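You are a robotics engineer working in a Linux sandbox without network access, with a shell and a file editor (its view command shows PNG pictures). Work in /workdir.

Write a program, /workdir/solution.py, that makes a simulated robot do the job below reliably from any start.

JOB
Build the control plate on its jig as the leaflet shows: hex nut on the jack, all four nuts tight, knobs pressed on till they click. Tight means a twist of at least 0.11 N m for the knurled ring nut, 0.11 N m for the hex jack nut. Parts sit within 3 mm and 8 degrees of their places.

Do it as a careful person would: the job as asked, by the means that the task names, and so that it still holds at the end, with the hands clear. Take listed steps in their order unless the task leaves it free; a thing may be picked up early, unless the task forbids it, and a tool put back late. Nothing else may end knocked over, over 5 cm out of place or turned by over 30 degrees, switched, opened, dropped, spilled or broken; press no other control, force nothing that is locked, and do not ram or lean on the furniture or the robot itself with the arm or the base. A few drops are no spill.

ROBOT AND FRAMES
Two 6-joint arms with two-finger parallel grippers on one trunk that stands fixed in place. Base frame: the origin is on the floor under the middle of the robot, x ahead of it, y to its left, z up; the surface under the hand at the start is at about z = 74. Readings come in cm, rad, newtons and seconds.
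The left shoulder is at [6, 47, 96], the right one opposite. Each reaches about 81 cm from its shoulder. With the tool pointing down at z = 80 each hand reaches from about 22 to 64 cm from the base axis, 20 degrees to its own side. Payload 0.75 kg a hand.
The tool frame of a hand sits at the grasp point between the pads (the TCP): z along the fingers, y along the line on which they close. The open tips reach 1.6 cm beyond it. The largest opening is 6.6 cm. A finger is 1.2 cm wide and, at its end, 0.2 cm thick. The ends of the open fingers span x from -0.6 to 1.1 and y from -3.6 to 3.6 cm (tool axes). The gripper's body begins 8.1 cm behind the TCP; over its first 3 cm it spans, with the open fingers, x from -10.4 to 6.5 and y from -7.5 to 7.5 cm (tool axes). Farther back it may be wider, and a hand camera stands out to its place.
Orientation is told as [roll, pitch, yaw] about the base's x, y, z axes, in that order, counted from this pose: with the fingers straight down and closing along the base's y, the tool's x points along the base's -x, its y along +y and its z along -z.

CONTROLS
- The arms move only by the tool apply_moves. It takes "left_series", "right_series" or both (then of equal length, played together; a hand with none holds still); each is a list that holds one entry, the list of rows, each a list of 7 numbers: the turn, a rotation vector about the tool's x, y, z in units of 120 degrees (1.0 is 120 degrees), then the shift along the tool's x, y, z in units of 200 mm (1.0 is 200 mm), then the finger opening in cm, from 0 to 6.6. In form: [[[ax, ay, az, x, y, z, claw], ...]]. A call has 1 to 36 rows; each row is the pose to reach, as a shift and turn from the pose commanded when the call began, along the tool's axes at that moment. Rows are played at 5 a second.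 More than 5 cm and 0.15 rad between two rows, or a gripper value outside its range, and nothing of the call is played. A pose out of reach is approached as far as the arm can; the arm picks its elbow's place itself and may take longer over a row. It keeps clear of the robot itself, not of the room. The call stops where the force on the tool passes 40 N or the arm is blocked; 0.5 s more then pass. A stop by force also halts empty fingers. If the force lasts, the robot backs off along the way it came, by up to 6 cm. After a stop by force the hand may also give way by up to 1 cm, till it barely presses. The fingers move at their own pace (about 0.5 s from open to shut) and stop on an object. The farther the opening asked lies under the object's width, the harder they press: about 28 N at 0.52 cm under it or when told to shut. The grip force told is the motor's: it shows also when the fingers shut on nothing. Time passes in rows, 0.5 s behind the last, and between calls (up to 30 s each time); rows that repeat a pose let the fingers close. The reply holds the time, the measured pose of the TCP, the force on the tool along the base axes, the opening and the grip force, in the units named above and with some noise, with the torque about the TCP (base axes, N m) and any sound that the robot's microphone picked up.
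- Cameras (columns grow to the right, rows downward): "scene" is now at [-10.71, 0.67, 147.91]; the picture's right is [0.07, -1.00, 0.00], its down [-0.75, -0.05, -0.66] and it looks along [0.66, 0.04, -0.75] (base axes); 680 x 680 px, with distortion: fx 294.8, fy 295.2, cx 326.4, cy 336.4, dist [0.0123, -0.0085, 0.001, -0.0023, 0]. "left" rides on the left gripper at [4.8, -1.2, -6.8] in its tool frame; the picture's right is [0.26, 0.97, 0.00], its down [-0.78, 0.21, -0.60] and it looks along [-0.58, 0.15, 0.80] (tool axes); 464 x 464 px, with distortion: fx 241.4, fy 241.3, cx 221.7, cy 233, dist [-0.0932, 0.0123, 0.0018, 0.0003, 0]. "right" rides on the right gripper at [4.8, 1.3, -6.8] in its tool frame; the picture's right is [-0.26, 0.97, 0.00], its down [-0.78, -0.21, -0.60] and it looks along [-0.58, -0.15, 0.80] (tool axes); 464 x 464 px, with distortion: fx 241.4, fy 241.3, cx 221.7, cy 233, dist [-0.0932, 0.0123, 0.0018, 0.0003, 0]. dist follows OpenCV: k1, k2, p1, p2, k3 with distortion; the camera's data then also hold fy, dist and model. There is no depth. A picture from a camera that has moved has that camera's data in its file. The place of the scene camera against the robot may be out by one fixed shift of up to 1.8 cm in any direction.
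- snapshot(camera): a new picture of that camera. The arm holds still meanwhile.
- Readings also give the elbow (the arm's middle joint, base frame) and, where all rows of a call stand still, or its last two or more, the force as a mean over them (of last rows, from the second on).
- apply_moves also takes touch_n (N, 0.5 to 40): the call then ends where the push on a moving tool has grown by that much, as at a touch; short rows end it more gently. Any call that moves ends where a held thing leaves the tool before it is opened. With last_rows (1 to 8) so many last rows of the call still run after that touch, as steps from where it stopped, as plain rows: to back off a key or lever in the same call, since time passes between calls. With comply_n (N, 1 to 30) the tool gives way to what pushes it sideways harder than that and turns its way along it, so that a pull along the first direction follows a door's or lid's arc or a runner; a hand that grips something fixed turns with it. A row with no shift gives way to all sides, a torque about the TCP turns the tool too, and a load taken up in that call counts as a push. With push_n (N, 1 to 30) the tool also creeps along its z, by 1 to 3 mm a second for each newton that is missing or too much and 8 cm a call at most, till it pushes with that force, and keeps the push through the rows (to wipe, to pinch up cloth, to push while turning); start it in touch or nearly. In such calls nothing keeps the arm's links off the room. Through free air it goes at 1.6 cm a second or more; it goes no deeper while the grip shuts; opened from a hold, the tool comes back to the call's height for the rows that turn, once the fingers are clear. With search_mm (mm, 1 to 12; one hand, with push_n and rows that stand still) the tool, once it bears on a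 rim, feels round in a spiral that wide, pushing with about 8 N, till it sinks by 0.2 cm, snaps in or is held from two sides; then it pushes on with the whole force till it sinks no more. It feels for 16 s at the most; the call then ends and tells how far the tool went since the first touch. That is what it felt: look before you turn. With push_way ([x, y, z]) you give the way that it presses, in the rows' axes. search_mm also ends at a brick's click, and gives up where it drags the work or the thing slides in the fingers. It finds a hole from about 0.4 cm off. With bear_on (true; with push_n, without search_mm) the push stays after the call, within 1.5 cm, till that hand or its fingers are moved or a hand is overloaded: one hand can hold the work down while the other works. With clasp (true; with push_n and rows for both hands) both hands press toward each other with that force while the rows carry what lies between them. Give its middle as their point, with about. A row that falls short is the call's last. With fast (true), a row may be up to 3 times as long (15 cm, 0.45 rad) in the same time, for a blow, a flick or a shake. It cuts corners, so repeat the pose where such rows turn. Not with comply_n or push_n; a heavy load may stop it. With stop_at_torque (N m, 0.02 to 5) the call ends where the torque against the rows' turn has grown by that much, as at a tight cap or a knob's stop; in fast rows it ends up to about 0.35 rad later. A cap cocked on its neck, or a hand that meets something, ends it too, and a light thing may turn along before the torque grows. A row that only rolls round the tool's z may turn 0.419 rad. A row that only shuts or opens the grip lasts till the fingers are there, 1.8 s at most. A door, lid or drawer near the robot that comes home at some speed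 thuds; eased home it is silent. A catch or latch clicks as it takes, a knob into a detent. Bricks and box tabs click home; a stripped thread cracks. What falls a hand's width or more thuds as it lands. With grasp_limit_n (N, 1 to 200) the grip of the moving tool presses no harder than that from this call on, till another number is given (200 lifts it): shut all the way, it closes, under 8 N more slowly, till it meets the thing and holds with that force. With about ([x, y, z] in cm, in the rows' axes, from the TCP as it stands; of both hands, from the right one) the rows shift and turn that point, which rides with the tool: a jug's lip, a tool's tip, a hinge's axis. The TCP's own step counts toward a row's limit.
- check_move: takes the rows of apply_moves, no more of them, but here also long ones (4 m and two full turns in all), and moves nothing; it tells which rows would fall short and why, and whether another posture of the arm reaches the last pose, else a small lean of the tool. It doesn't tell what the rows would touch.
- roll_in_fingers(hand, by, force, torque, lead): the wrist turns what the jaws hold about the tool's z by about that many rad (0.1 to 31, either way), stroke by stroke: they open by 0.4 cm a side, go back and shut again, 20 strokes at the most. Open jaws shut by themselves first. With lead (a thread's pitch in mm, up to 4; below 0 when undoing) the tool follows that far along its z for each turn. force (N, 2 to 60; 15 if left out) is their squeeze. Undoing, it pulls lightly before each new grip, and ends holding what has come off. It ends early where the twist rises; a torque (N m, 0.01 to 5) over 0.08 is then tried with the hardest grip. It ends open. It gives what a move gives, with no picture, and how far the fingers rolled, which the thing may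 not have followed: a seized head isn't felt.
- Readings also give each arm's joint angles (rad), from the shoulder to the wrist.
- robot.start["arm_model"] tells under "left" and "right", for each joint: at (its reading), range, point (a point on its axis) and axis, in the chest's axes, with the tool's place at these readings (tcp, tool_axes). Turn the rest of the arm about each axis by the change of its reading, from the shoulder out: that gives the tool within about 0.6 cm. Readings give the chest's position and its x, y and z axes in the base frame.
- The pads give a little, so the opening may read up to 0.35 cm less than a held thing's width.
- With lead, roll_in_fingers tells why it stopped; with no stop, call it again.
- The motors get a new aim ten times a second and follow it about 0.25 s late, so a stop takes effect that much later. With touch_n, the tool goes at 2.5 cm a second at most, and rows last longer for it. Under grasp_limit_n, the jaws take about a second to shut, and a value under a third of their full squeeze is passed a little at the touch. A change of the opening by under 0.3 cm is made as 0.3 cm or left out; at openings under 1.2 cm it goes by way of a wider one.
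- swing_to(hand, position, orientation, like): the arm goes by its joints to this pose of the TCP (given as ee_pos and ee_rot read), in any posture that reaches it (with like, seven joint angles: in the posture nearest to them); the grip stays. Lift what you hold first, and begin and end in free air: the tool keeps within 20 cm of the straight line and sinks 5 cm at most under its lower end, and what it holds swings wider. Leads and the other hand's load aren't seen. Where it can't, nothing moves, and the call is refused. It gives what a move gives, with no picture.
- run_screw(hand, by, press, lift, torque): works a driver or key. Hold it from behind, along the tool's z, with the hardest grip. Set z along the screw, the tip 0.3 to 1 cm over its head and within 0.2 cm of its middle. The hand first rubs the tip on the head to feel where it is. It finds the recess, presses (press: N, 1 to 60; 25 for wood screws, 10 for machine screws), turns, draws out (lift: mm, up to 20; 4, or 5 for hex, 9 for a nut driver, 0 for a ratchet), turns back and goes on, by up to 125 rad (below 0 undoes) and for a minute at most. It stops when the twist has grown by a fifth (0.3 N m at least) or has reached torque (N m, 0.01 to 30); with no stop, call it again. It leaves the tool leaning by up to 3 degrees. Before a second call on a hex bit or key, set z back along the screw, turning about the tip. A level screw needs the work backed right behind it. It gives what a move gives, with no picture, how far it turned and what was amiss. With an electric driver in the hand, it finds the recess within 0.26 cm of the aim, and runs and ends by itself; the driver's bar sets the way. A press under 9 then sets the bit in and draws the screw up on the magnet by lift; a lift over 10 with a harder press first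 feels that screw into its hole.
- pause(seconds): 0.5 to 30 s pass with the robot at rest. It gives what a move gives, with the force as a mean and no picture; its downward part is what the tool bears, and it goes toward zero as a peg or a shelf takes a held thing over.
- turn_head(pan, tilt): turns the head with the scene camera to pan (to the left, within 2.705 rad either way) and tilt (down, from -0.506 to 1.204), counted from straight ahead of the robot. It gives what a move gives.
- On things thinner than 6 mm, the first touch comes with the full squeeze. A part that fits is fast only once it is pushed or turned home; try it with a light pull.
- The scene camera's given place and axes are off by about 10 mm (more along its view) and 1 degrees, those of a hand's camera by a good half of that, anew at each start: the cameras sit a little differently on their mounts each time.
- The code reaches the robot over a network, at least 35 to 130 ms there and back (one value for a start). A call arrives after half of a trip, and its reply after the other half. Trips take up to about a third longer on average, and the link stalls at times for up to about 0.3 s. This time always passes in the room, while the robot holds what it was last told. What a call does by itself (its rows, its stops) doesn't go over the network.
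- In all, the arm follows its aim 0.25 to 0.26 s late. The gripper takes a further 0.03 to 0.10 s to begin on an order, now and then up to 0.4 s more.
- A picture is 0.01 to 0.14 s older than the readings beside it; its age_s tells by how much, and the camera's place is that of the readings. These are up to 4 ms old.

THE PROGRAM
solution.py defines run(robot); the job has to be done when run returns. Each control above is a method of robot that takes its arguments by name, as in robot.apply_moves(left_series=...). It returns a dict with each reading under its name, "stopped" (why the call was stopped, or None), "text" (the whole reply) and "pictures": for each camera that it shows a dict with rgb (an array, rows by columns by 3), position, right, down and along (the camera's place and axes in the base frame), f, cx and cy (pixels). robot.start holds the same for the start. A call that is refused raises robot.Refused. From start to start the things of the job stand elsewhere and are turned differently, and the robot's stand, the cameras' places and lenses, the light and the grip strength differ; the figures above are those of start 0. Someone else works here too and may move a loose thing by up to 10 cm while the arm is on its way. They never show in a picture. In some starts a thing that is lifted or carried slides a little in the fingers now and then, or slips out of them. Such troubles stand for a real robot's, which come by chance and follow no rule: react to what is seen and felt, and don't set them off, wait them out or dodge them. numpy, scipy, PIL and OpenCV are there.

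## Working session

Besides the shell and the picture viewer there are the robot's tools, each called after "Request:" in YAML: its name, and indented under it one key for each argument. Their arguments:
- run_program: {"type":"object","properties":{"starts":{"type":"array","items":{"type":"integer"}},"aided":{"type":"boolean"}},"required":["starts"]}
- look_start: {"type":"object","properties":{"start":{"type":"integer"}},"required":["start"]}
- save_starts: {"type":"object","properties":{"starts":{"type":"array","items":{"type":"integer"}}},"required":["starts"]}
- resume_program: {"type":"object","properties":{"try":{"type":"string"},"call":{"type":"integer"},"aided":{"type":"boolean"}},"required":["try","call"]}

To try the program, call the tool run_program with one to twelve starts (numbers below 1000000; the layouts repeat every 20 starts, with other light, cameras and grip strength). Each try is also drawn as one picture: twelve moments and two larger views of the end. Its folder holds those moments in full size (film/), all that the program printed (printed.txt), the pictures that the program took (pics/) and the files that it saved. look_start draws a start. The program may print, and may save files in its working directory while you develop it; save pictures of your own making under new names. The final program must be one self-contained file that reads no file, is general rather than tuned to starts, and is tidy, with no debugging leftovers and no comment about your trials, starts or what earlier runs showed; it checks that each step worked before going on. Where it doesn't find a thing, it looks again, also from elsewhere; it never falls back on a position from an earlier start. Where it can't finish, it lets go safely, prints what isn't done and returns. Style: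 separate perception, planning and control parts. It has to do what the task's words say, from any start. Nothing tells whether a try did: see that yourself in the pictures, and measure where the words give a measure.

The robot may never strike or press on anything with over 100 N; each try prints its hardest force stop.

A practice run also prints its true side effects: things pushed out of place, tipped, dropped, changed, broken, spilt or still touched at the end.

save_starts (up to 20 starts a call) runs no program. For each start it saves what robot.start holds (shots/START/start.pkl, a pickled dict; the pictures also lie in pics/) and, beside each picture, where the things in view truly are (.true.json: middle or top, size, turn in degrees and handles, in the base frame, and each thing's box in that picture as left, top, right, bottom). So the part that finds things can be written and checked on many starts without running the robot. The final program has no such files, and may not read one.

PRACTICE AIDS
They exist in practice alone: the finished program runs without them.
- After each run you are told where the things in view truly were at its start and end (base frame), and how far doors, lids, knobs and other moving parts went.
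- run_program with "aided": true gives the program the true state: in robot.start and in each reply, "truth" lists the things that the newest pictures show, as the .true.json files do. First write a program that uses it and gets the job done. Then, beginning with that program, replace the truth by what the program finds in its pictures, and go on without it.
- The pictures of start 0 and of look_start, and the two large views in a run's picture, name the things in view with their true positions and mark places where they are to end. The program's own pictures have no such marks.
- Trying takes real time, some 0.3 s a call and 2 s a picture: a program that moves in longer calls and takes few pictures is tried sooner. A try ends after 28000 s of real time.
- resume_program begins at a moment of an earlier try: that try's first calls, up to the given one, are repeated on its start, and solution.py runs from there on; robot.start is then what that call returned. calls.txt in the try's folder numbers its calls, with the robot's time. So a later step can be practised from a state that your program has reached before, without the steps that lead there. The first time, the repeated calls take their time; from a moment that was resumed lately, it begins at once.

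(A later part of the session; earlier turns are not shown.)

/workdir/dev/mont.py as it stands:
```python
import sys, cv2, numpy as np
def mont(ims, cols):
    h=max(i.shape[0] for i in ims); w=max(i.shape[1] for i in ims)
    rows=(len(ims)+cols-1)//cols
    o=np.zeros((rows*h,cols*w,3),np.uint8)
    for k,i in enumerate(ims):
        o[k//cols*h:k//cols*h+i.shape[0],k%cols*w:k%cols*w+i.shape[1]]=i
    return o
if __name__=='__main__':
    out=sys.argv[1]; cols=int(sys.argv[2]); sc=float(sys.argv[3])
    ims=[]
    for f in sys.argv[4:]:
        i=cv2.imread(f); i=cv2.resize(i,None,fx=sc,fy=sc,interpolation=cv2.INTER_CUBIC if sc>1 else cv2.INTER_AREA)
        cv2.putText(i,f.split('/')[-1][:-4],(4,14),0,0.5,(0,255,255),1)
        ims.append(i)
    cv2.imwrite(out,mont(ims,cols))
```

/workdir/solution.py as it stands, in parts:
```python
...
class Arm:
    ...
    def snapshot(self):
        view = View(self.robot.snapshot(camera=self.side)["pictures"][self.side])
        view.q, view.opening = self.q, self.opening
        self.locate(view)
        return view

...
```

```bash
cd /workdir; cp old/final058.py solution.py; cat src/4_find.py
```

```text
# ============================================================ perception: finding the station and the parts

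def colour_cues(rgb):
    """Logarithms of brightness, redness and blueness."""
    r, g, b = np.moveaxis(np.log(rgb + 6), -1, 0)
    return np.stack([(r + g + b) / 3, r - g, b - g], -1)


def best_oblong(values, cell, half_size, yaws):
    """Where on a grid an oblong holds the highest values against its rim: contrast, index and turn."""
    span = np.arange(-int(16 / cell), int(16 / cell) + 1) * cell
    grid, found = np.stack(np.broadcast_arrays(span[:, None], span, 0), -1), []
    for yaw in yaws:
        outside = (abs(grid @ turn(UP * yaw))[..., :2] - half_size).max(-1)
        inside, rim = outside < 0, (outside > 0.8) & (outside < 3)
        scores = cv2.filter2D(values, -1, (inside / inside.sum() - 2 * rim / rim.sum()).astype(np.float32))
        found.append((scores.max(), np.unravel_index(scores.argmax(), scores.shape), yaw))
    return max(found)


def find_station(view):
    """Rough pose of the work frame from a picture whose camera is given in the base frame, or None."""
    x, y = np.arange(15, 85, 0.25), np.arange(-55, 55, 0.25)
    points = np.stack(np.broadcast_arrays(x[:, None], y, BENCH_HEIGHT + 1.2), -1)
    pixels = view.pixels(points)
    light, red, blue = np.moveaxis(colour_cues(view.read(view.soft, pixels)), -1, 0)
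    inside = ((pixels > 0) & (pixels < view.size)).all(-1)
    bench = inside & (red - blue > 0.3) & (light > np.percentile(light, 50))
    if bench.sum() < 2000:
        return None
    darker, redder = np.median(light[bench]) - light, red - np.median(red[bench])
    walnut = (np.clip(redder / 0.15, 0, 1) * np.clip(darker / 0.3, 0, 1) * inside).astype(np.float32)
    contrast, index, yaw = best_oblong(walnut, 0.25, (3.5, 11.5), deg(np.arange(-40, 41, 4)))
    if contrast < 0.35:
        return None
    found = upright(points[index] - UP * 1.2, yaw)
    return fit_shape([view], STATION, found, loose(0.7, 0.01, 0.001, 0.05), found[:3, 3], reaches=(3, 3) + FINE).T


# The colour cues of each material against the bench: lit, shaded and, if it shines, glinting.
TONES = {"wood": ((0, 0, 0), (-0.4, 0.01, -0.02)),
         "walnut": ((-0.55, 0.22, 0.12), (-1.2, 0.26, 0.05)),
         "steel": ((0.15, -0.17, 0.31), (-0.25, -0.09, 0.17)),
         "cream": ((0.33, -0.14, 0.22), (-0.25, -0.04, 0.07)),
         "black": ((-0.9, -0.07, 0.16), (-1.3, 0.07, -0.05), (-0.55, -0.16, 0.3)),
         "orange": ((-0.37, 0.27, -0.05), (-0.9, 0.3, -0.15)),
         "brass": ((-0.18, 0.01, -0.25), (-0.5, 0.1, -0.45), (0.15, -0.07, -0.18), (0.35, -0.17, 0.03))}
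TONE_NAMES = list(TONES)
CUE_SCALE = np.float32([0.3, 0.06, 0.08])


def paint(view, shape, T):
    """The corner pixel of a patch round a shape, and the index of the tone at each of its pixels, else -1."""
    pixels = view.pixels(carry(T, shape.corners))
    corner = np.clip(pixels.min(0) - 1, -40, view.size).astype(int)
    size = np.clip(pixels.max(0) + 2, corner + 1, view.size + 40).astype(int) - corner
    patch = np.full(size[::-1], -1, np.int8)
    eye = carry(inverse(T), view.eye)
    for solid in sorted(shape.solids, key=lambda s: -norm(s.middle - eye)):
        mask = fill(patch.shape, view.pixels(carry(T, solid.corners)) - corner)
        if len(shape.solids) == 1 and solid.rims:
            rims = [fill(patch.shape, view.pixels(carry(T, rim)) - corner) for rim, _ in solid.rims]
            mask &= np.sum(rims, axis=0) < 2
        patch[mask] = TONE_NAMES.index(solid.tone)
    return corner, patch


class Colours:
    """How badly each tone fits each pixel of a view, and how odd the pixel is where only known things stand."""

    def __init__(self, view, bodies):
        self.view, cues = view, colour_cues(view.soft)
        self.size = cues.shape[:2]
        self.clear = ~self.covered(view.screens, 9)
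        bench = self.clear & (cues[..., 1] - cues[..., 2] > 0.3) & (cues[..., 0] > np.percentile(cues[..., 0], 45))
        middle = np.median(cues[bench], axis=0) if bench.any() else cues.mean((0, 1))
        local = middle.astype(np.float32)
        for reach in ((0.7, 0.16, 0.1), (0.5, 0.06, 0.06)):
            weight = (self.clear & (abs(cues - local) < reach).all(-1)).astype(np.float32)[..., None]
            sums = np.dstack([cues * weight, weight])
            small = cv2.GaussianBlur(cv2.resize(sums, None, None, 0.125, 0.125, cv2.INTER_AREA), (0, 0), 2.5)
            local = cv2.resize(np.float32((small[..., :3] + 0.01 * middle) / (small[..., 3:] + 0.01)), self.size[::-1])
        cues = (cues - local) / CUE_SCALE
        self.misfit = np.array([np.log1p(np.min([((cues - np.float32(t) / CUE_SCALE) ** 2).sum(-1) for t in tones], 0))
                                for tones in TONES.values()])
        self.clear[[0, -1]] = self.clear[:, [0, -1]] = False
        self.misfit *= self.clear
        self.odd = self.misfit[0].copy()
        self.expect([*bodies, (SCREW_HEADS, np.eye(4))])

    def covered(self, bodies, width, tone=None):
        mask = np.zeros(self.size, np.uint8)
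        for shape, T in bodies:
            for solid in shape.solids:
                corners = carry(T, solid.corners)
                if tone in (None, solid.tone):
                    along = np.vstack([corners, carry(T, solid.points[::4])])
                    along = along[(along - self.view.eye) @ self.view.T[:3, 2] > 1]
                    if len(along) > 2:
                        mask |= fill(self.size, self.view.pixels(along))
        return cv2.dilate(mask, np.ones((width, width), np.uint8)) > 0

    def expect(self, bodies):
        """Count the colours of these bodies as nothing odd."""
        for tone in {solid.tone for shape, _ in bodies for solid in shape.solids} - {"wood"}:
            mask = self.covered(bodies, 5, tone)
            self.odd[mask] = np.minimum(self.odd[mask], np.maximum(self.misfit[TONE_NAMES.index(tone)][mask] - 0.7, 0))

    def spots(self, centre, reach, z):
        """Pixels of odd blobs of a small part's size round a place, the oddest first."""
        span = np.arange(-reach - 2, reach + 2, 0.2)
        points = np.stack(np.broadcast_arrays(centre[0] + span[:, None], centre[1] + span, z), -1)
        pixels = self.view.pixels(points)
        odd = self.view.read(np.minimum(self.odd, 3), pixels)
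        blob = cv2.GaussianBlur(odd, (0, 0), 2.5) - cv2.GaussianBlur(odd, (0, 0), 7)
        peaks = (blob == cv2.dilate(blob, np.ones((9, 9), np.uint8))) & (blob > 0.3)
        peaks &= ((pixels > 8) & (pixels < self.view.size - 8)).all(-1) & (norm(points - self.view.eye, axis=-1) < 46)
        peaks &= (norm(points[..., :2] - centre[:2], axis=-1) < reach) & on_bench(points)
        peaks &= cv2.GaussianBlur(odd, (0, 0), 10) < 1.35
        return pixels[peaks][np.argsort(-blob[peaks])][:24]

    def match(self, shape, T, radius):
        """The pose at the same height that explains most oddness: oddness explained, share explained, pose."""
        corner, patch = paint(self.view, shape, T)
        pivot = carry(T, shape.middle)
        scale = self.view.focal[0] / norm(pivot - self.view.eye)
        rim = int(0.35 * scale + 1.5)
        patch = np.pad(patch, rim, constant_values=-1)
        near = cv2.dilate((patch >= 0).astype(np.uint8), np.ones((2 * rim + 1,) * 2, np.uint8)) > 0
        stride = max(1, int(0.17 * scale + 0.5))
        rows, columns = np.array(np.nonzero(near[::stride, ::stride])) * stride
        tones, rows, columns = patch[rows, columns], rows + corner[1] - rim, columns + corner[0] - rim
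        if (tones >= 0).sum() < 6:
            return 0.0, 0.0, T
        grid = np.arange(-int(radius * scale / stride), int(radius * scale / stride) + 1) * stride
        shifts = np.stack(np.meshgrid(grid, grid), -1).reshape(-1, 2)
        index = np.clip(rows + shifts[:, 1:], 0, self.size[0] - 1) * self.size[1] \
            + np.clip(columns + shifts[:, :1], 0, self.size[1] - 1)
        inside = index[:, tones >= 0]
        gain = (self.odd.take(inside) - self.misfit.take(inside + tones[tones >= 0].astype(int) * self.odd.size)).sum(1)
        best = gain.argmax()
        odd = self.odd.take(index[best]).sum() + 0.2 * len(tones)
        moved = self.view.ground((self.view.pixels(pivot) + shifts[best])[None], pivot[2])[0]
        return gain[best] * (stride / scale) ** 2, gain[best] / odd, shifted(T, moved - pivot)

    def vouch(self, part, others):
        """Where a part would change the colour: the share of that area that has its colour, and the area."""
        corner, patch = paint(self.view, *part.body)
        scale = self.view.focal[0] / norm(part.middle - self.view.eye)
        stride = max(1, int(np.sqrt((patch >= 0).sum() / 500)))
        pixels = np.argwhere(patch[::stride, ::stride] >= 0)[:, ::-1] * stride + corner
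        pixels = pixels[((pixels >= 0) & (pixels < self.view.size)).all(1)]
        pixels = pixels[self.clear[pixels[:, 1], pixels[:, 0]]]
        if not len(pixels):
            return 0.0, 0.0
        ends = self.view.eye + 80 * self.view.rays(pixels)
        with_it, without = (first_tones(self.view.eye, ends, bodies) for bodies in (others + [part.body], others))
        columns, rows = pixels.T
        votes = (self.misfit[with_it, rows, columns] < self.misfit[without, rows, columns])[with_it != without]
        return votes.sum() / max(1, len(votes)), len(votes) * (stride / scale) ** 2


def first_tones(eye, ends, bodies):
    """The index of the tone that is met first on each way from the eye to an end."""
    nearest, tones = np.full(len(ends), np.inf), np.zeros(len(ends), int)
    for shape, T in bodies:
        back = inverse(T)
        for solid, entry in zip(shape.solids, shape.entries(carry(back, eye), carry(back, ends))):
            tones[entry < nearest] = TONE_NAMES.index(solid.tone)
            nearest = np.minimum(nearest, entry)
    return tones


def on_bench(points):
    return (points[..., 0] > BENCH[0]) & (points[..., 0] < BENCH[1])


class Supports:
    """The level tops on which a loose part may rest."""

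    def __init__(self, bodies):
        self.relief = Relief(bodies)
        heights, counts = np.unique(self.relief.grid.round(2), return_counts=True)
        self.levels = [float(z) for z in heights[counts * Relief.CELL ** 2 > 12]]

    def bears(self, point, z):
        return (abs(self.relief.at(point + level(circle(0.7, sides=8), 0)) - z) < 0.03).sum() >= 3

    def admits(self, shape, T):
        """Whether a shape has room in this pose."""
        points = carry(T, shape.middle + (np.vstack([shape.corners, shape.middle]) - shape.middle) * [0.65, 0.65, 1])
        return (points[:, 2] > self.relief.at(points) - 0.3).all()


def best_rests(colours, supports, pixel, kind):
    """The matches of the ways in which a part of a kind may rest at a pixel."""
    view, shape, matches = colours.view, kind.shape, []
    for z in supports.levels:
        point = view.ground(pixel[None], z + shape.middle[2])[0]
        if not supports.bears(point, z):
            continue
        tries = [colours.match(shape, upright(point, yaw) @ pose(-shape.middle), 1.1)
                 for yaw in np.arange(0, kind.period or 0.1, deg(45))]
        tries.sort(key=lambda match: -match[0])
        for best in tries[:2]:
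            if kind.period and best[1] > 0 and best[0] > 0.7 * tries[0][0]:
                pivot = carry(best[2], shape.middle)
                best = max([best] + [colours.match(shape, twist(np.r_[0, 0, 0, UP * yaw], pivot) @ best[2], 0.35)
                                     for yaw in deg([-15, 15])], key=lambda match: match[0])
            if supports.admits(shape, best[2]):
                matches.append(best)
        if kind is JACK:
            matches.append(colours.match(shape, tries[0][2] @ upright((0, 0, 0), np.pi / 2), 0.35))
    if kind in RINGS:
        point = view.ground(pixel[None], PEG_TOP)[0]
        peg = min(PEGS, key=lambda p: norm(p - point))
        if norm(peg - point) < 2.5:
            for rest, period in ((np.eye(4), kind.period), (LEANING, 2 * np.pi)):
                poses = [upright(peg, yaw) @ rest for yaw in np.arange(0, period or 0.1, deg(15))]
                poses = [T for T in poses if norm(view.ground(pixel[None], T[2, 3])[0] - T[:3, 3]) < 1.2]
                matches += sorted((colours.match(shape, T, 0.2) for T in poses), key=lambda match: -match[0])[:1]
    return matches


def refit(view, part, spread, others=(), reaches=WIDE, swing=0.0, shift=0):
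    """A part fitted to the edges in a view, sought up to shift pixels away and turned by up to swing."""
    shape = part.kind.shape
    start = swing_onto(view, shape, part.T, shift, others=others) if shift else None
    fit = fit_shape([view], shape, part.T, spread, part.middle, others, reaches, start)
    index = view.visible(shape, fit.T, others) if swing and part.kind.period else ()
    if len(index) > 6:
        def crispness(T):
            _, pixels, normals, weight = view.trace(shape, T, index)
            return view.crispness(pixels, normals) @ weight

        yaw = max(np.arange(-swing, swing + 0.01, 0.03), key=lambda yaw: crispness(fit.T @ upright((0, 0, 0), yaw)))
        if abs(yaw) > 0.025:
            start = fit.T @ upright((0, 0, 0), yaw)
            turned = part.T @ upright((0, 0, 0), yaw_of(inverse(part.T) @ start))
            rival = fit_shape([view], shape, turned, spread, part.middle, others, start=start)
            fit = rival if rival.score > fit.score else fit
    return Part(part.kind, fit.T, fit.score, norm(fit.T[:3, 3] - view.eye))


def settled(relief, T):
    """The pose in which the plate rests on a relief when it is lowered from a pose."""
    points = carry(T, PLATE_FACE)[:, :2]
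    planes = ConvexHull(np.vstack([level(points, relief.at(points)), level(points, -1)])).equations
    planes = planes[planes[:, 2] > 0.3]
    heights = -(planes[:, :2] @ T[:2, 3] + planes[:, 3]) / planes[:, 2]
    return pose([*T[:2, 3], heights.min()], turn(np.cross(UP, planes[heights.argmin(), :3])) @ turn(UP * yaw_of(T)))


def find_plate(view, centre, reach, bodies):
    """The plate, in a list, if a view shows it loose round a place."""
    colours, parts = Colours(view, bodies), []
    reliefs = Relief(), Relief(FIXTURES), Relief(bodies)        # it may have pushed loose things aside
    steel = np.clip(colours.odd - colours.misfit[TONE_NAMES.index("steel")], 0, 1)
    span = np.arange(-reach - 10, reach + 10, 0.3)
    for z in (0.4, 1.9, 4):
        points = np.stack(np.broadcast_arrays(centre[0] + span[:, None], centre[1] + span, z), -1)
        values = view.read(steel, view.pixels(points)) * on_bench(points + 2 * X_AXIS)
        contrast, index, yaw = best_oblong(values, 0.3, (1.7, 9.0), deg(np.arange(-90, 90, 4)))
        for relief in reliefs * int(contrast > 0.25):
            part = Part(PLATE, upright(points[index], yaw))
            for _ in range(2):
                rest = settled(relief, part.T)
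                rest[:3, 3] = view.ground(view.pixels(part.T[:3, 3])[None], rest[2, 3])[0]
                part = refit(view, Part(PLATE, rest), loose(0.4, 0.15, 0.06, 0.04), bodies, (6, 5) + WIDE, shift=10)
            parts.append(part)
    note('plate', [(p.T[:3, 3].round(1).tolist(), round(np.degrees(tilt_of(p.T))), round(float(p.score), 2)) for p in sorted(parts, key=lambda p: -p.score)[:4]])
    parts = [part for part in parts if part.score > 0.66 and on_bench(part.middle)]
    return sorted(parts, key=lambda part: -part.score)[:1]


def find_parts(view, kinds, centre, reach, bodies):
    """The loose parts of some kinds that a view shows round a place, beside the known bodies."""
    colours, supports, parts = Colours(view, bodies), Supports(bodies), []
    for pixel in colours.spots(centre, reach, 1.0):
        x, y = np.rint(pixel).astype(int)
        half = int(view.focal[0] / norm(view.ground(pixel[None], 1.0) - view.eye)) + 1
        if colours.odd[max(y - half, 0):y + half, max(x - half, 0):x + half].mean() < 0.35:
            continue
        matches = [(gain, Part(kind, T)) for kind in kinds
                   for gain, share, T in best_rests(colours, supports, pixel, kind) if share > 0.1]
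        matches.sort(key=lambda match: -match[0])
        fits = []
        for gain, part in matches[:4]:
            if gain >= 0.6 * matches[0][0]:
                tilt = 0.002 if tilt_of(part.T) < 0.01 else 0.08
                others = bodies + [other.body for other in parts]
                part = refit(view, part, loose(0.25, 0.01 + tilt, tilt, 0.2), others, (3, 2) + FINE, 0.42)
                gain, share, _ = colours.match(*part.body, 0)
                if gain > 0 and (part.T[2, 3] > 0.8 or supports.admits(*part.body)):
                    fits.append((gain * part.score ** 2, share, part))
        if fits:
            _, share, part = max(fits, key=lambda fit: fit[0])
            in_view = view.sees(carry(part.T, part.kind.shape.corners[::2]), margin=0.1).mean()
            least = 0.47 if part.kind is not KNOB else KNOB.outline if share > 0.37 else 0.53
            if part.score > least and (share + part.score) * in_view > 0.6:
                parts.append(part)
                colours.expect([part.body])
    return parts


def odd_places(views, kind, centre, reach, bodies):
    """Points round a place where several views show a kind's colours that no known body explains, the best first."""
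    span, heights = np.arange(-reach, reach + 0.01, 0.3), np.array([0.2, 0.55, 0.9, 1.3])
    grid = np.stack(np.broadcast_arrays(centre[0] + span[:, None], centre[1] + span, 0), -1).reshape(-1, 3)
    grid = grid[on_bench(grid)]
    points = (grid[:, None] + UP * (Relief(bodies).at(grid)[:, None] + heights)[..., None]).reshape(-1, 3)
    tone, values = TONE_NAMES.index(kind.shape.solids[0].tone), []
    for view in views:
        colours, blur = Colours(view, bodies), 0.35 * view.focal[0] / norm(centre - view.eye)
        evidence = cv2.GaussianBlur(np.clip(colours.odd - colours.misfit[tone], 0, 1), (0, 0), blur)
        values.append(view.read(evidence, view.pixels(points).reshape(len(grid), -1, 2)).ravel())
    likely = np.sort(values, axis=0)[-2] > 0.1
    points, values = points[likely], np.array(values)[:, likely]
    seen = np.array([view.sees(points, bodies, 0.3) for view in views])
    scores = np.exp((np.log(values + 0.02) * seen).sum(0) / np.maximum(seen.sum(0), 1)) * (seen.sum(0) > 1)
    places = []
    while len(places) < 3 and scores.max(initial=0) > 0.15:
        places.append(points[scores.argmax()])
        note('odd', kind.name, places[-1], scores.max())
        scores[norm(points - places[-1], axis=1) < 2] = 0
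    return places


@functools.cache
def attitudes(kind):
    """All the ways round in which a kind of part looks different, coarsely."""
    return [turn(UP * heading) @ turn(Y_AXIS * tilt) @ turn(UP * spin)
            for tilt in deg(np.arange(0, 91 if kind in RINGS else 181, 22.5))
            for heading in np.linspace(0, 2 * np.pi, 1 + int(14 * np.sin(tilt)), endpoint=False)
            for spin in np.arange(0, kind.period or 0.1, deg(30 if kind is HEX_NUT else 45))]


def find_fallen(views, kind, point, bodies):
    """The part that several views show at a point, whichever way up it lies, or None."""
    shape, core, palettes = kind.shape, kind.core, [Colours(view, bodies) for view in views]

    def placed(R):
        matches = [colours.match(shape, pose(point - R @ core, R), 0.8) for colours in palettes]
        sights = [unit(carry(T, core) - view.eye) for view, (_, _, T) in zip(views, matches)]
        across = [np.eye(3) - np.outer(sight, sight) for sight in sights]
        middle = np.linalg.solve(sum(across) + 0.05 * np.eye(3),
                                 sum(A @ view.eye for A, view in zip(across, views)) + 0.05 * point)
        return sum(gain for gain, _, _ in matches), Part(kind, pose(middle - R @ core, R))

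    def fitted(part, doubt, reaches):
        fit = fit_shape(views, shape, part.T, loose(doubt, doubt, 0.15, 0.15), carry(part.T, core), bodies, reaches)
        points = carry(fit.T, shape.points[::2])
        heights = np.min([points[:, 2]] + [other.distance(carry(inverse(T), points)) for other, T in bodies], axis=0)
        part = Part(kind, fit.T, fit.score * (heights > -0.15).mean())
        shares, areas = np.array([colours.vouch(part, bodies) for colours in palettes]).T
        return part.score + shares @ areas / max(areas.sum(), 1.0), part

    def best(count, rated):
        return [part for _, part in sorted(rated, key=lambda pair: -pair[0])[:count]]

    parts = best(40, map(placed, attitudes(kind)))
    parts = best(8, (fitted(part, 0.3, (8, 6, 5, 4, 3, 2)) for part in parts))
    rating, part = max((fitted(part, 0.15, WIDE) for part in parts), key=lambda pair: pair[0])
    note('fallen', kind.name, rating - part.score, part.score, part.middle, np.degrees(tilt_of(part.T)))
    SHOW(views[0], [part], 'fallen0'); SHOW(views[1], [part], 'fallen1'); SHOW(views[2], [part], 'fallen2')
    if rating - part.score < 0.6 or part.score < kind.outline + 0.05:
        return None
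    if kind in RINGS and part.T[2, 2] < 0:
        part.T = part.T @ twist(np.r_[0, 0, 0, X_AXIS * np.pi], core)
    part.fallen = True
    return part
```

```bash
cd /workdir; cat > dev/seek.py <<'E'
from harness import *
def things(r):
    t=r.get('truth')
    if isinstance(t,dict): t=t['things']
    return [(x['name'][-8:],np.round(x['centre'],2).tolist()) for x in t or [] if 40<x['centre'][0]<50 and -3<x['centre'][1]<14]
def run(robot):
    s=robot.start
    print({k:s[k] for k in s if k.startswith('right_')}, s.get('stopped'), [l for l in s['text'].split('\n') if not l.startswith(('left_','right_'))])
    print('right',things(robot.snapshot(camera='right')))
    print('scene',things(robot.snapshot(camera='scene')))
E
printf "import sys; sys.path.insert(0,'/workdir/dev')\nfrom seek import run\n" > solution.py
```

```text
(no output)
```

Request:
resume_program:
  try: "058_start249"
  call: 512
  aided: true

```text
start 249: the program ran to its end; ended at 749 s after 2 calls; force stops 0; side effects: cp nut2 is still touched; picture: runs/060_start249/film.png
truly, at the start (base frame, cm): control pot middle [33.0, -4.5, 75.6], turned 22.0 degrees; control pot middle [29.9, 13.0, 75.6], turned -64.0 degrees; control pot middle [48.9, 35.2, 75.6], turned 138.0 degrees; jack socket middle [62.0, 6.4, 75.5], turned -33.0 degrees; bare control plate middle [57.0, 5.0, 75.8], turned -90.0 degrees; brass washer middle [42.4, -10.9, 75.7], turned 90.0 degrees; brass washer middle [47.4, -12.5, 74.6], turned 100.0 degrees; brass washer middle [51.2, -10.9, 75.7], turned 90.0 degrees; brass washer middle [55.5, -12.9, 74.6], turned 88.0 degrees; knurled ring nut middle [42.4, -16.5, 75.8], turned 90.0 degrees; knurled ring nut middle [46.8, -16.5, 75.8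], turned 90.0 degrees; knurled ring nut middle [51.2, -16.5, 75.8], turned 90.0 degrees; hex jack nut middle [55.6, -16.5, 75.8], turned 90.0 degrees; cream dome knob middle [37.2, 19.9, 74.9], turned 35.0 degrees; cream dome knob middle [37.7, 3.3, 74.9], turned 139.0 degrees; cream dome knob middle [53.1, 26.3, 74.9], turned 29.0 degrees
truly, at the end (base frame, cm): control pot middle [44.4, 7.1, 77.4], turned -89.0 degrees; control pot middle [44.4, 11.3, 77.4], turned -91.0 degrees; control pot middle [44.3, 2.9, 77.4], turned -90.0 degrees; jack socket middle [45.0, -1.3, 76.3], turned 90.0 degrees; bare control plate middle [45.1, 5.0, 77.2], turned -90.0 degrees; brass washer middle [45.9, 7.9, 78.1], turned -59.0 degrees; brass washer middle [45.0, -1.3, 77.3], turned 47.0 degrees; brass washer middle [45.1, 7.1, 77.3], turned 101.0 degrees; brass washer middle [45.1, 2.9, 77.3], turned 39.0 degrees; knurled ring nut middle [42.4, -16.5, 75.8], turned 90.0 degrees; knurled ring nut middle [45.0, 7.1, 78.1], turned 91.0 degrees; knurled ring nut middle [51.2, -16.5, 75.8], turned 90.0 degrees; cream dome knob middle [37.2, 19.9, 74.9], turned 35.0 degrees; cream dome knob middle [37.7, 3.3, 74.9], turned 139.0 degrees; cream dome knob middle [53.1, 26.3, 74.9], turned 29.0 degrees; red pickup middle [33.5, 42.5, 75.0], turned -87.0 degrees
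{'right_ee_pos': [44.74, 7.23, 79.4], 'right_ee_rot': [-0.057, -0.419, 0.93], 'right_force': [-5.8, -9.0, 3.5], 'right_moment': [0.06, 0.07, 0.01], 'right_width': 1.56, 'right_grasp_force': 30.6, 'right_joint angles': [0.974, 1.094, 0.0, 0.705, -0.094, 0.929, 0.096], 'right_elbow': [22.51, -22.7, 104.42]} None ['time_s: 748.5', "right joints allow a turn about the tool's z of: [2.967, -3.142]", 'chest position: [0.01, 0.01, 96.0]', 'chest axes: [[1.0, 0.0, 0.0], [0.0, 1.0, 0.0], [0.0, 0.0, 1.0]]', 'head pan, tilt: [0.211, 0.953]']
right [('trol pot', [44.4, 7.1, 77.4]), ('trol pot', [44.4, 11.3, 77.4]), ('trol pot', [44.3, 2.9, 77.4]), ('k socket', [45.0, -1.3, 76.3]), ('ol plate', [45.1, 5.0, 77.2]), ('s washer', [45.9, 7.9, 78.1]), ('s washer', [45.0, -1.3, 77.3]), ('s washer', [45.1, 7.1, 77.3]), ('s washer', [45.1, 2.9, 77.3]), ('ring nut', [45.0, 7.1, 78.1])]
scene [('trol pot', [44.4, 7.1, 77.4]), ('trol pot', [44.4, 11.3, 77.4]), ('trol pot', [44.3, 2.9, 77.4]), ('k socket', [45.0, -1.3, 76.3]), ('ol plate', [45.1, 5.0, 77.2]), ('s washer', [45.9, 7.9, 78.1]), ('s washer', [45.0, -1.3, 77.3]), ('s washer', [45.1, 7.1, 77.3]), ('s washer', [45.1, 2.9, 77.3]), ('ring nut', [45.0, 7.1, 78.1])]
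```

```bash
cd /workdir; ls runs/060_start249/pics
```

```text
563_right.json
563_right.png
564_scene.json
564_scene.png
```

Request:
resume_program:
  try: "058_start249"
  call: 510
  aided: true

```text
start 249: the program ran to its end; ended at 747 s after 2 calls; force stops 0; side effects: cp nut2 is still touched; cp nut2 does not stay where it was left; picture: runs/061_start249/film.png
truly, at the start (base frame, cm): control pot middle [33.0, -4.5, 75.6], turned 22.0 degrees; control pot middle [29.9, 13.0, 75.6], turned -64.0 degrees; control pot middle [48.9, 35.2, 75.6], turned 138.0 degrees; jack socket middle [62.0, 6.4, 75.5], turned -33.0 degrees; bare control plate middle [57.0, 5.0, 75.8], turned -90.0 degrees; brass washer middle [42.4, -10.9, 75.7], turned 90.0 degrees; brass washer middle [47.4, -12.5, 74.6], turned 100.0 degrees; brass washer middle [51.2, -10.9, 75.7], turned 90.0 degrees; brass washer middle [55.5, -12.9, 74.6], turned 88.0 degrees; knurled ring nut middle [42.4, -16.5, 75.8], turned 90.0 degrees; knurled ring nut middle [46.8, -16.5, 75.8], turned 90.0 degrees; knurled ring nut middle [51.2, -16.5, 75.8], turned 90.0 degrees; hex jack nut middle [55.6, -16.5, 75.8], turned 90.0 degrees; cream dome knob middle [37.2, 19.9, 74.9], turned 35.0 degrees; cream dome knob middle [37.7, 3.3, 74.9], turned 139.0 degrees; cream dome knob middle [53.1, 26.3, 74.9], turned 29.0 degrees
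truly, at the end (base frame, cm): control pot middle [44.3, 7.1, 77.4], turned -89.0 degrees; control pot middle [44.4, 11.3, 77.4], turned -88.0 degrees; control pot middle [44.3, 2.9, 77.4], turned -89.0 degrees; jack socket middle [45.0, -1.3, 76.3], turned 90.0 degrees; bare control plate middle [45.0, 5.0, 77.2], turned -91.0 degrees; brass washer middle [45.0, 11.4, 77.3], turned 79.0 degrees; brass washer middle [44.9, -1.4, 77.3], turned 47.0 degrees; brass washer middle [45.0, 7.1, 77.3], turned 104.0 degrees; brass washer middle [45.0, 2.9, 77.3], turned 44.0 degrees; knurled ring nut middle [42.4, -16.5, 75.8], turned 90.0 degrees; knurled ring nut middle [45.1, 7.1, 78.8], turned 90.0 degrees; knurled ring nut middle [51.2, -16.5, 75.8], turned 90.0 degrees; cream dome knob middle [37.2, 19.9, 74.9], turned 35.0 degrees; cream dome knob middle [37.7, 3.3, 74.9], turned 139.0 degrees; cream dome knob middle [53.1, 26.3, 74.9], turned 29.0 degrees; red pickup middle [33.5, 42.5, 75.0], turned -87.0 degrees
{'right_ee_pos': [44.83, 7.32, 80.09], 'right_ee_rot': [-0.057, -0.433, 0.932], 'right_force': [1.9, 2.1, 3.8], 'right_moment': [-0.13, 0.18, 0.0], 'right_width': 1.57, 'right_grasp_force': 30.6, 'right_joint angles': [0.972, 1.077, 0.0, 0.721, -0.094, 0.916, 0.094], 'right_elbow': [22.51, -22.8, 105.02]} None ['time_s: 746.4', "right joints allow a turn about the tool's z of: [2.967, -3.142]", 'chest position: [0.01, 0.01, 96.0]', 'chest axes: [[1.0, 0.0, 0.0], [0.0, 1.0, 0.0], [0.0, 0.0, 1.0]]', 'head pan, tilt: [0.211, 0.953]']
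right [('trol pot', [44.3, 7.1, 77.4]), ('trol pot', [44.4, 11.3, 77.4]), ('trol pot', [44.3, 2.9, 77.4]), ('k socket', [45.0, -1.3, 76.3]), ('ol plate', [45.0, 5.0, 77.2]), ('s washer', [45.0, 11.4, 77.3]), ('s washer', [44.9, -1.4, 77.3]), ('s washer', [45.0, 7.1, 77.3]), ('s washer', [45.0, 2.9, 77.3]), ('ring nut', [45.1, 7.1, 78.8])]
scene [('trol pot', [44.3, 7.1, 77.4]), ('trol pot', [44.4, 11.3, 77.4]), ('trol pot', [44.3, 2.9, 77.4]), ('k socket', [45.0, -1.3, 76.3]), ('ol plate', [45.0, 5.0, 77.2]), ('s washer', [45.0, 11.4, 77.3]), ('s washer', [44.9, -1.4, 77.3]), ('s washer', [45.0, 7.1, 77.3]), ('s washer', [45.0, 2.9, 77.3]), ('ring nut', [45.1, 7.1, 78.8])]
```

```bash
cd /workdir; cp old/final058.py solution.py; ls runs/061_start249/pics; python3 dev/mont.py v/m.png 3 1.3 runs/058_start249/pics/554_right.png runs/061_start249/pics/*_right.png runs/060_start249/pics/563_right.png
```

```text
560_right.json
560_right.png
561_scene.json
561_scene.png
```

View /workdir/v/m.png

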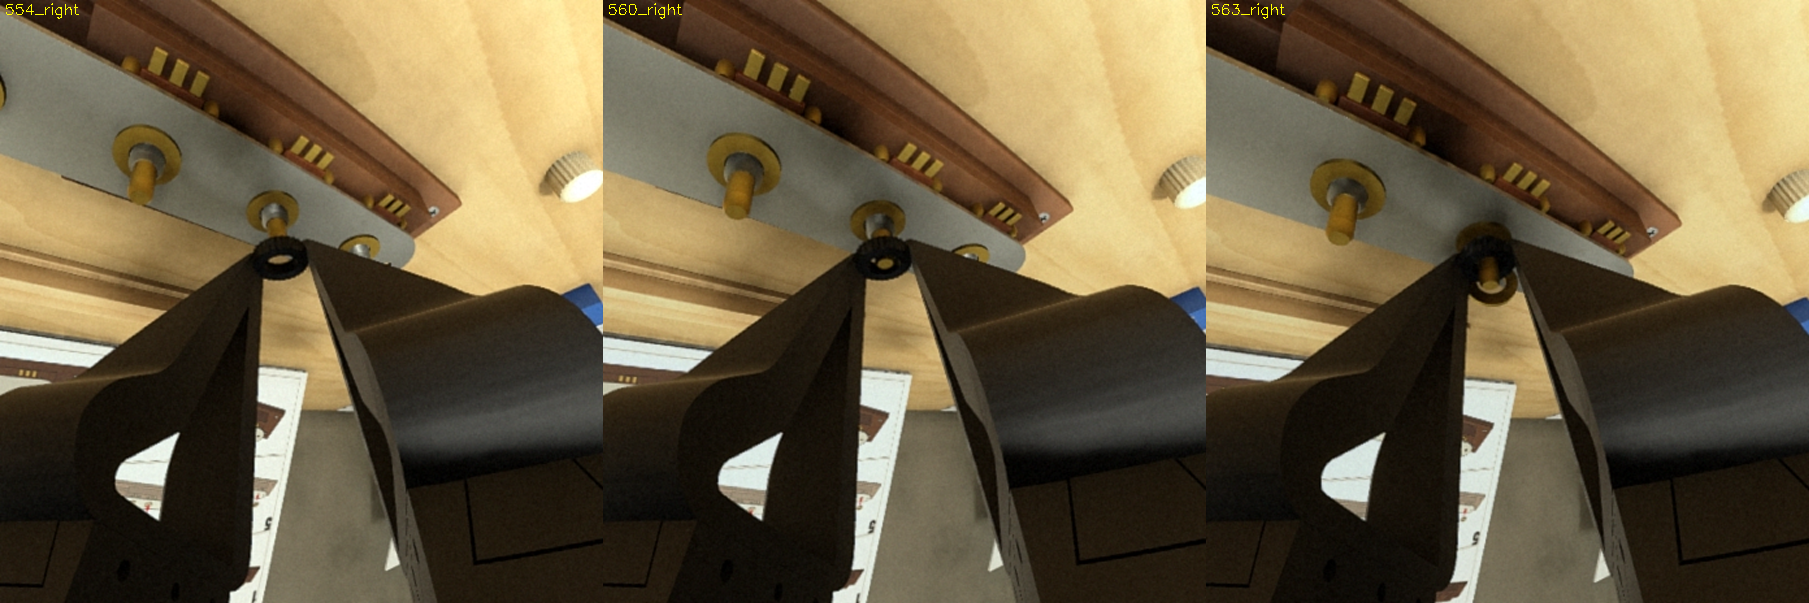

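```bash
cd /workdir; cmp solution.py old/final058.py; ls runs/*/v*_fallen0.pkl | wc -l; grep -h "fallen" runs/0[45]*/log.txt | awk '{print $3,$4}' | cut -d' ' -f1 | sort | uniq -c; cat src/3_view.py | sed -n 1,80p; cat dev/vw.py
```

```text
168
    111 jack
      4 knob
     21 pot
      1 ring
     20 washer

# ============================================================ perception: fitting shapes to a picture

class View:
    """One picture with its camera."""

    def __init__(self, picture):
        self.rgb = picture["rgb"]
        self.focal = np.array([picture["f"], picture.get("fy", picture["f"])])
        self.centre = np.array([picture["cx"], picture["cy"]])
        self.lens = np.array(picture.get("dist", np.zeros(5)), float)
        axes = np.c_[picture["right"], picture["down"], picture["along"]]
        self.told = pose(picture["position"], Rotation.from_matrix(axes).as_matrix())
        self.T = self.told.copy()
        self.size = np.array(self.rgb.shape[1::-1])
        self.placed = False             # whether the station has confirmed the camera's pose
        self.screens = []               # (shape, pose) of what may stand in front of anything
        self.soft = cv2.GaussianBlur(self.rgb.astype(np.float32), (0, 0), 0.7)
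        self.image = self.soft @ np.float32([[0.33, 1, 0], [0.34, -1, 0.8], [0.33, 0, -0.8]])
        light = self.image[..., 0]
        self.light = cv2.GaussianBlur(light, (0, 0), 2) + 0.25 * np.percentile(light, 70)
        self.slopes = [cv2.Sobel(self.image, -1, *d) / 8 / self.light[..., None] for d in ((1, 0), (0, 1))]

    @property
    def eye(self):
        return self.T[:3, 3]

    def pixels(self, points):
        local = (points - self.eye) @ self.T[:3, :3]
        p = local[..., :2] / np.maximum(local[..., 2:], 0.1)
        r2 = np.minimum((p * p).sum(-1, keepdims=True), 6)
        k1, k2, p1, p2, k3 = self.lens
        bent = p * (1 + r2 * (k1 + r2 * (k2 + r2 * k3)))
        bent += 2 * p[..., :1] * p[..., 1:] * [p1, p2] + (r2 + 2 * p * p) * [p2, p1]
        return bent * self.focal + self.centre

    def rays(self, pixels):
        seen = (np.asarray(pixels, float) - self.centre) / self.focal
        p = cv2.undistortPointsIter(seen.reshape(-1, 1, 2), np.eye(3), self.lens, None, None, (3, 30, 1e-7))[:, 0]
        return unit(np.c_[p, np.ones(len(p))] @ self.T[:3, :3].T)

    def ground(self, pixels, z):
        rays = self.rays(pixels)
        return self.eye + rays * (z - self.eye[2]) / np.minimum(rays[:, 2:], -1e-3)

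    def read(self, image, pixels):
        grid = pixels.reshape(len(pixels), -1, 2).astype(np.float32)
        values = cv2.remap(image, grid, None, cv2.INTER_LINEAR, borderMode=cv2.BORDER_REPLICATE)
        return values.reshape(pixels.shape[:-1] + image.shape[2:])

    def sees(self, points, others=(), margin=0.06):
        """Which points lie in the picture with nothing in front of them."""
        pixels = self.pixels(points)
        free = ((pixels > 4) & (pixels < self.size - 5)).all(1)
        for group, slack in ((self.screens, margin), (others, -0.004)):
            for shape, T in group:
                if free.any():
                    back = inverse(T)
                    free[free] = ~shape.hides(carry(back, self.eye), carry(back, points[free]), slack)
        return free

    def visible(self, shape, T, others=()):
        index = shape.shows(carry(inverse(T), self.eye))
        return index[self.sees(carry(T, shape.points[index]), others)]

    def trace(self, shape, T, index):
        """Place, pixel, normal in the picture and weight of the given edge samples."""
        points = carry(T, shape.points[index])
        pixels = self.pixels(points)
        run = (self.pixels(points + 0.1 * shape.spans[index] @ T[:3, :3].T) - pixels) * 10
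        return points, pixels, unit(run[:, ::-1] * [-1, 1]), np.minimum(norm(run, axis=1) / 2.5, 1)

    def crispness(self, pixels, normals):
        """How clearly an edge runs across the normals at these pixels, from -1 to 1."""
        gx, gy = (self.read(slope, pixels) for slope in self.slopes)
        nx, ny = normals[..., :1], normals[..., 1:]
        across, along = norm(gx * nx + gy * ny, axis=-1), norm(gy * nx - gx * ny, axis=-1)
        return (across - along) / (across + along + 0.05)

    def nearest_edges(self, pixels, normals, reach):
import sys,pickle,glob,cv2,numpy as np
sys.path.insert(0,'/workdir/dev')
from mont import mont
# usage: vw.py run cols scale calls...
R=sorted(glob.glob(f'/workdir/runs/*{sys.argv[1]}'))[-1]; ims=[]
fs=sorted(glob.glob(R+'/v[0-9]*.pkl')); ns=[int(f.split('/')[-1][1:5]) for f in fs]
for c in sys.argv[4:]:
    f=fs[int(np.argmin([abs(n-int(c)) for n in ns]))]; d=pickle.load(open(f,'rb'))
    i=cv2.imdecode(d['png'],1)[...,::-1].copy(); s=float(sys.argv[3]); i=cv2.resize(i,None,fx=s,fy=s,interpolation=cv2.INTER_AREA if s<1 else cv2.INTER_CUBIC)
    cv2.putText(i,f.split('/')[-1][1:-4],(4,14),0,.5,(0,255,255),1); ims.append(i)
cv2.imwrite('/tmp/m.png',mont(ims,int(sys.argv[2])))
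```

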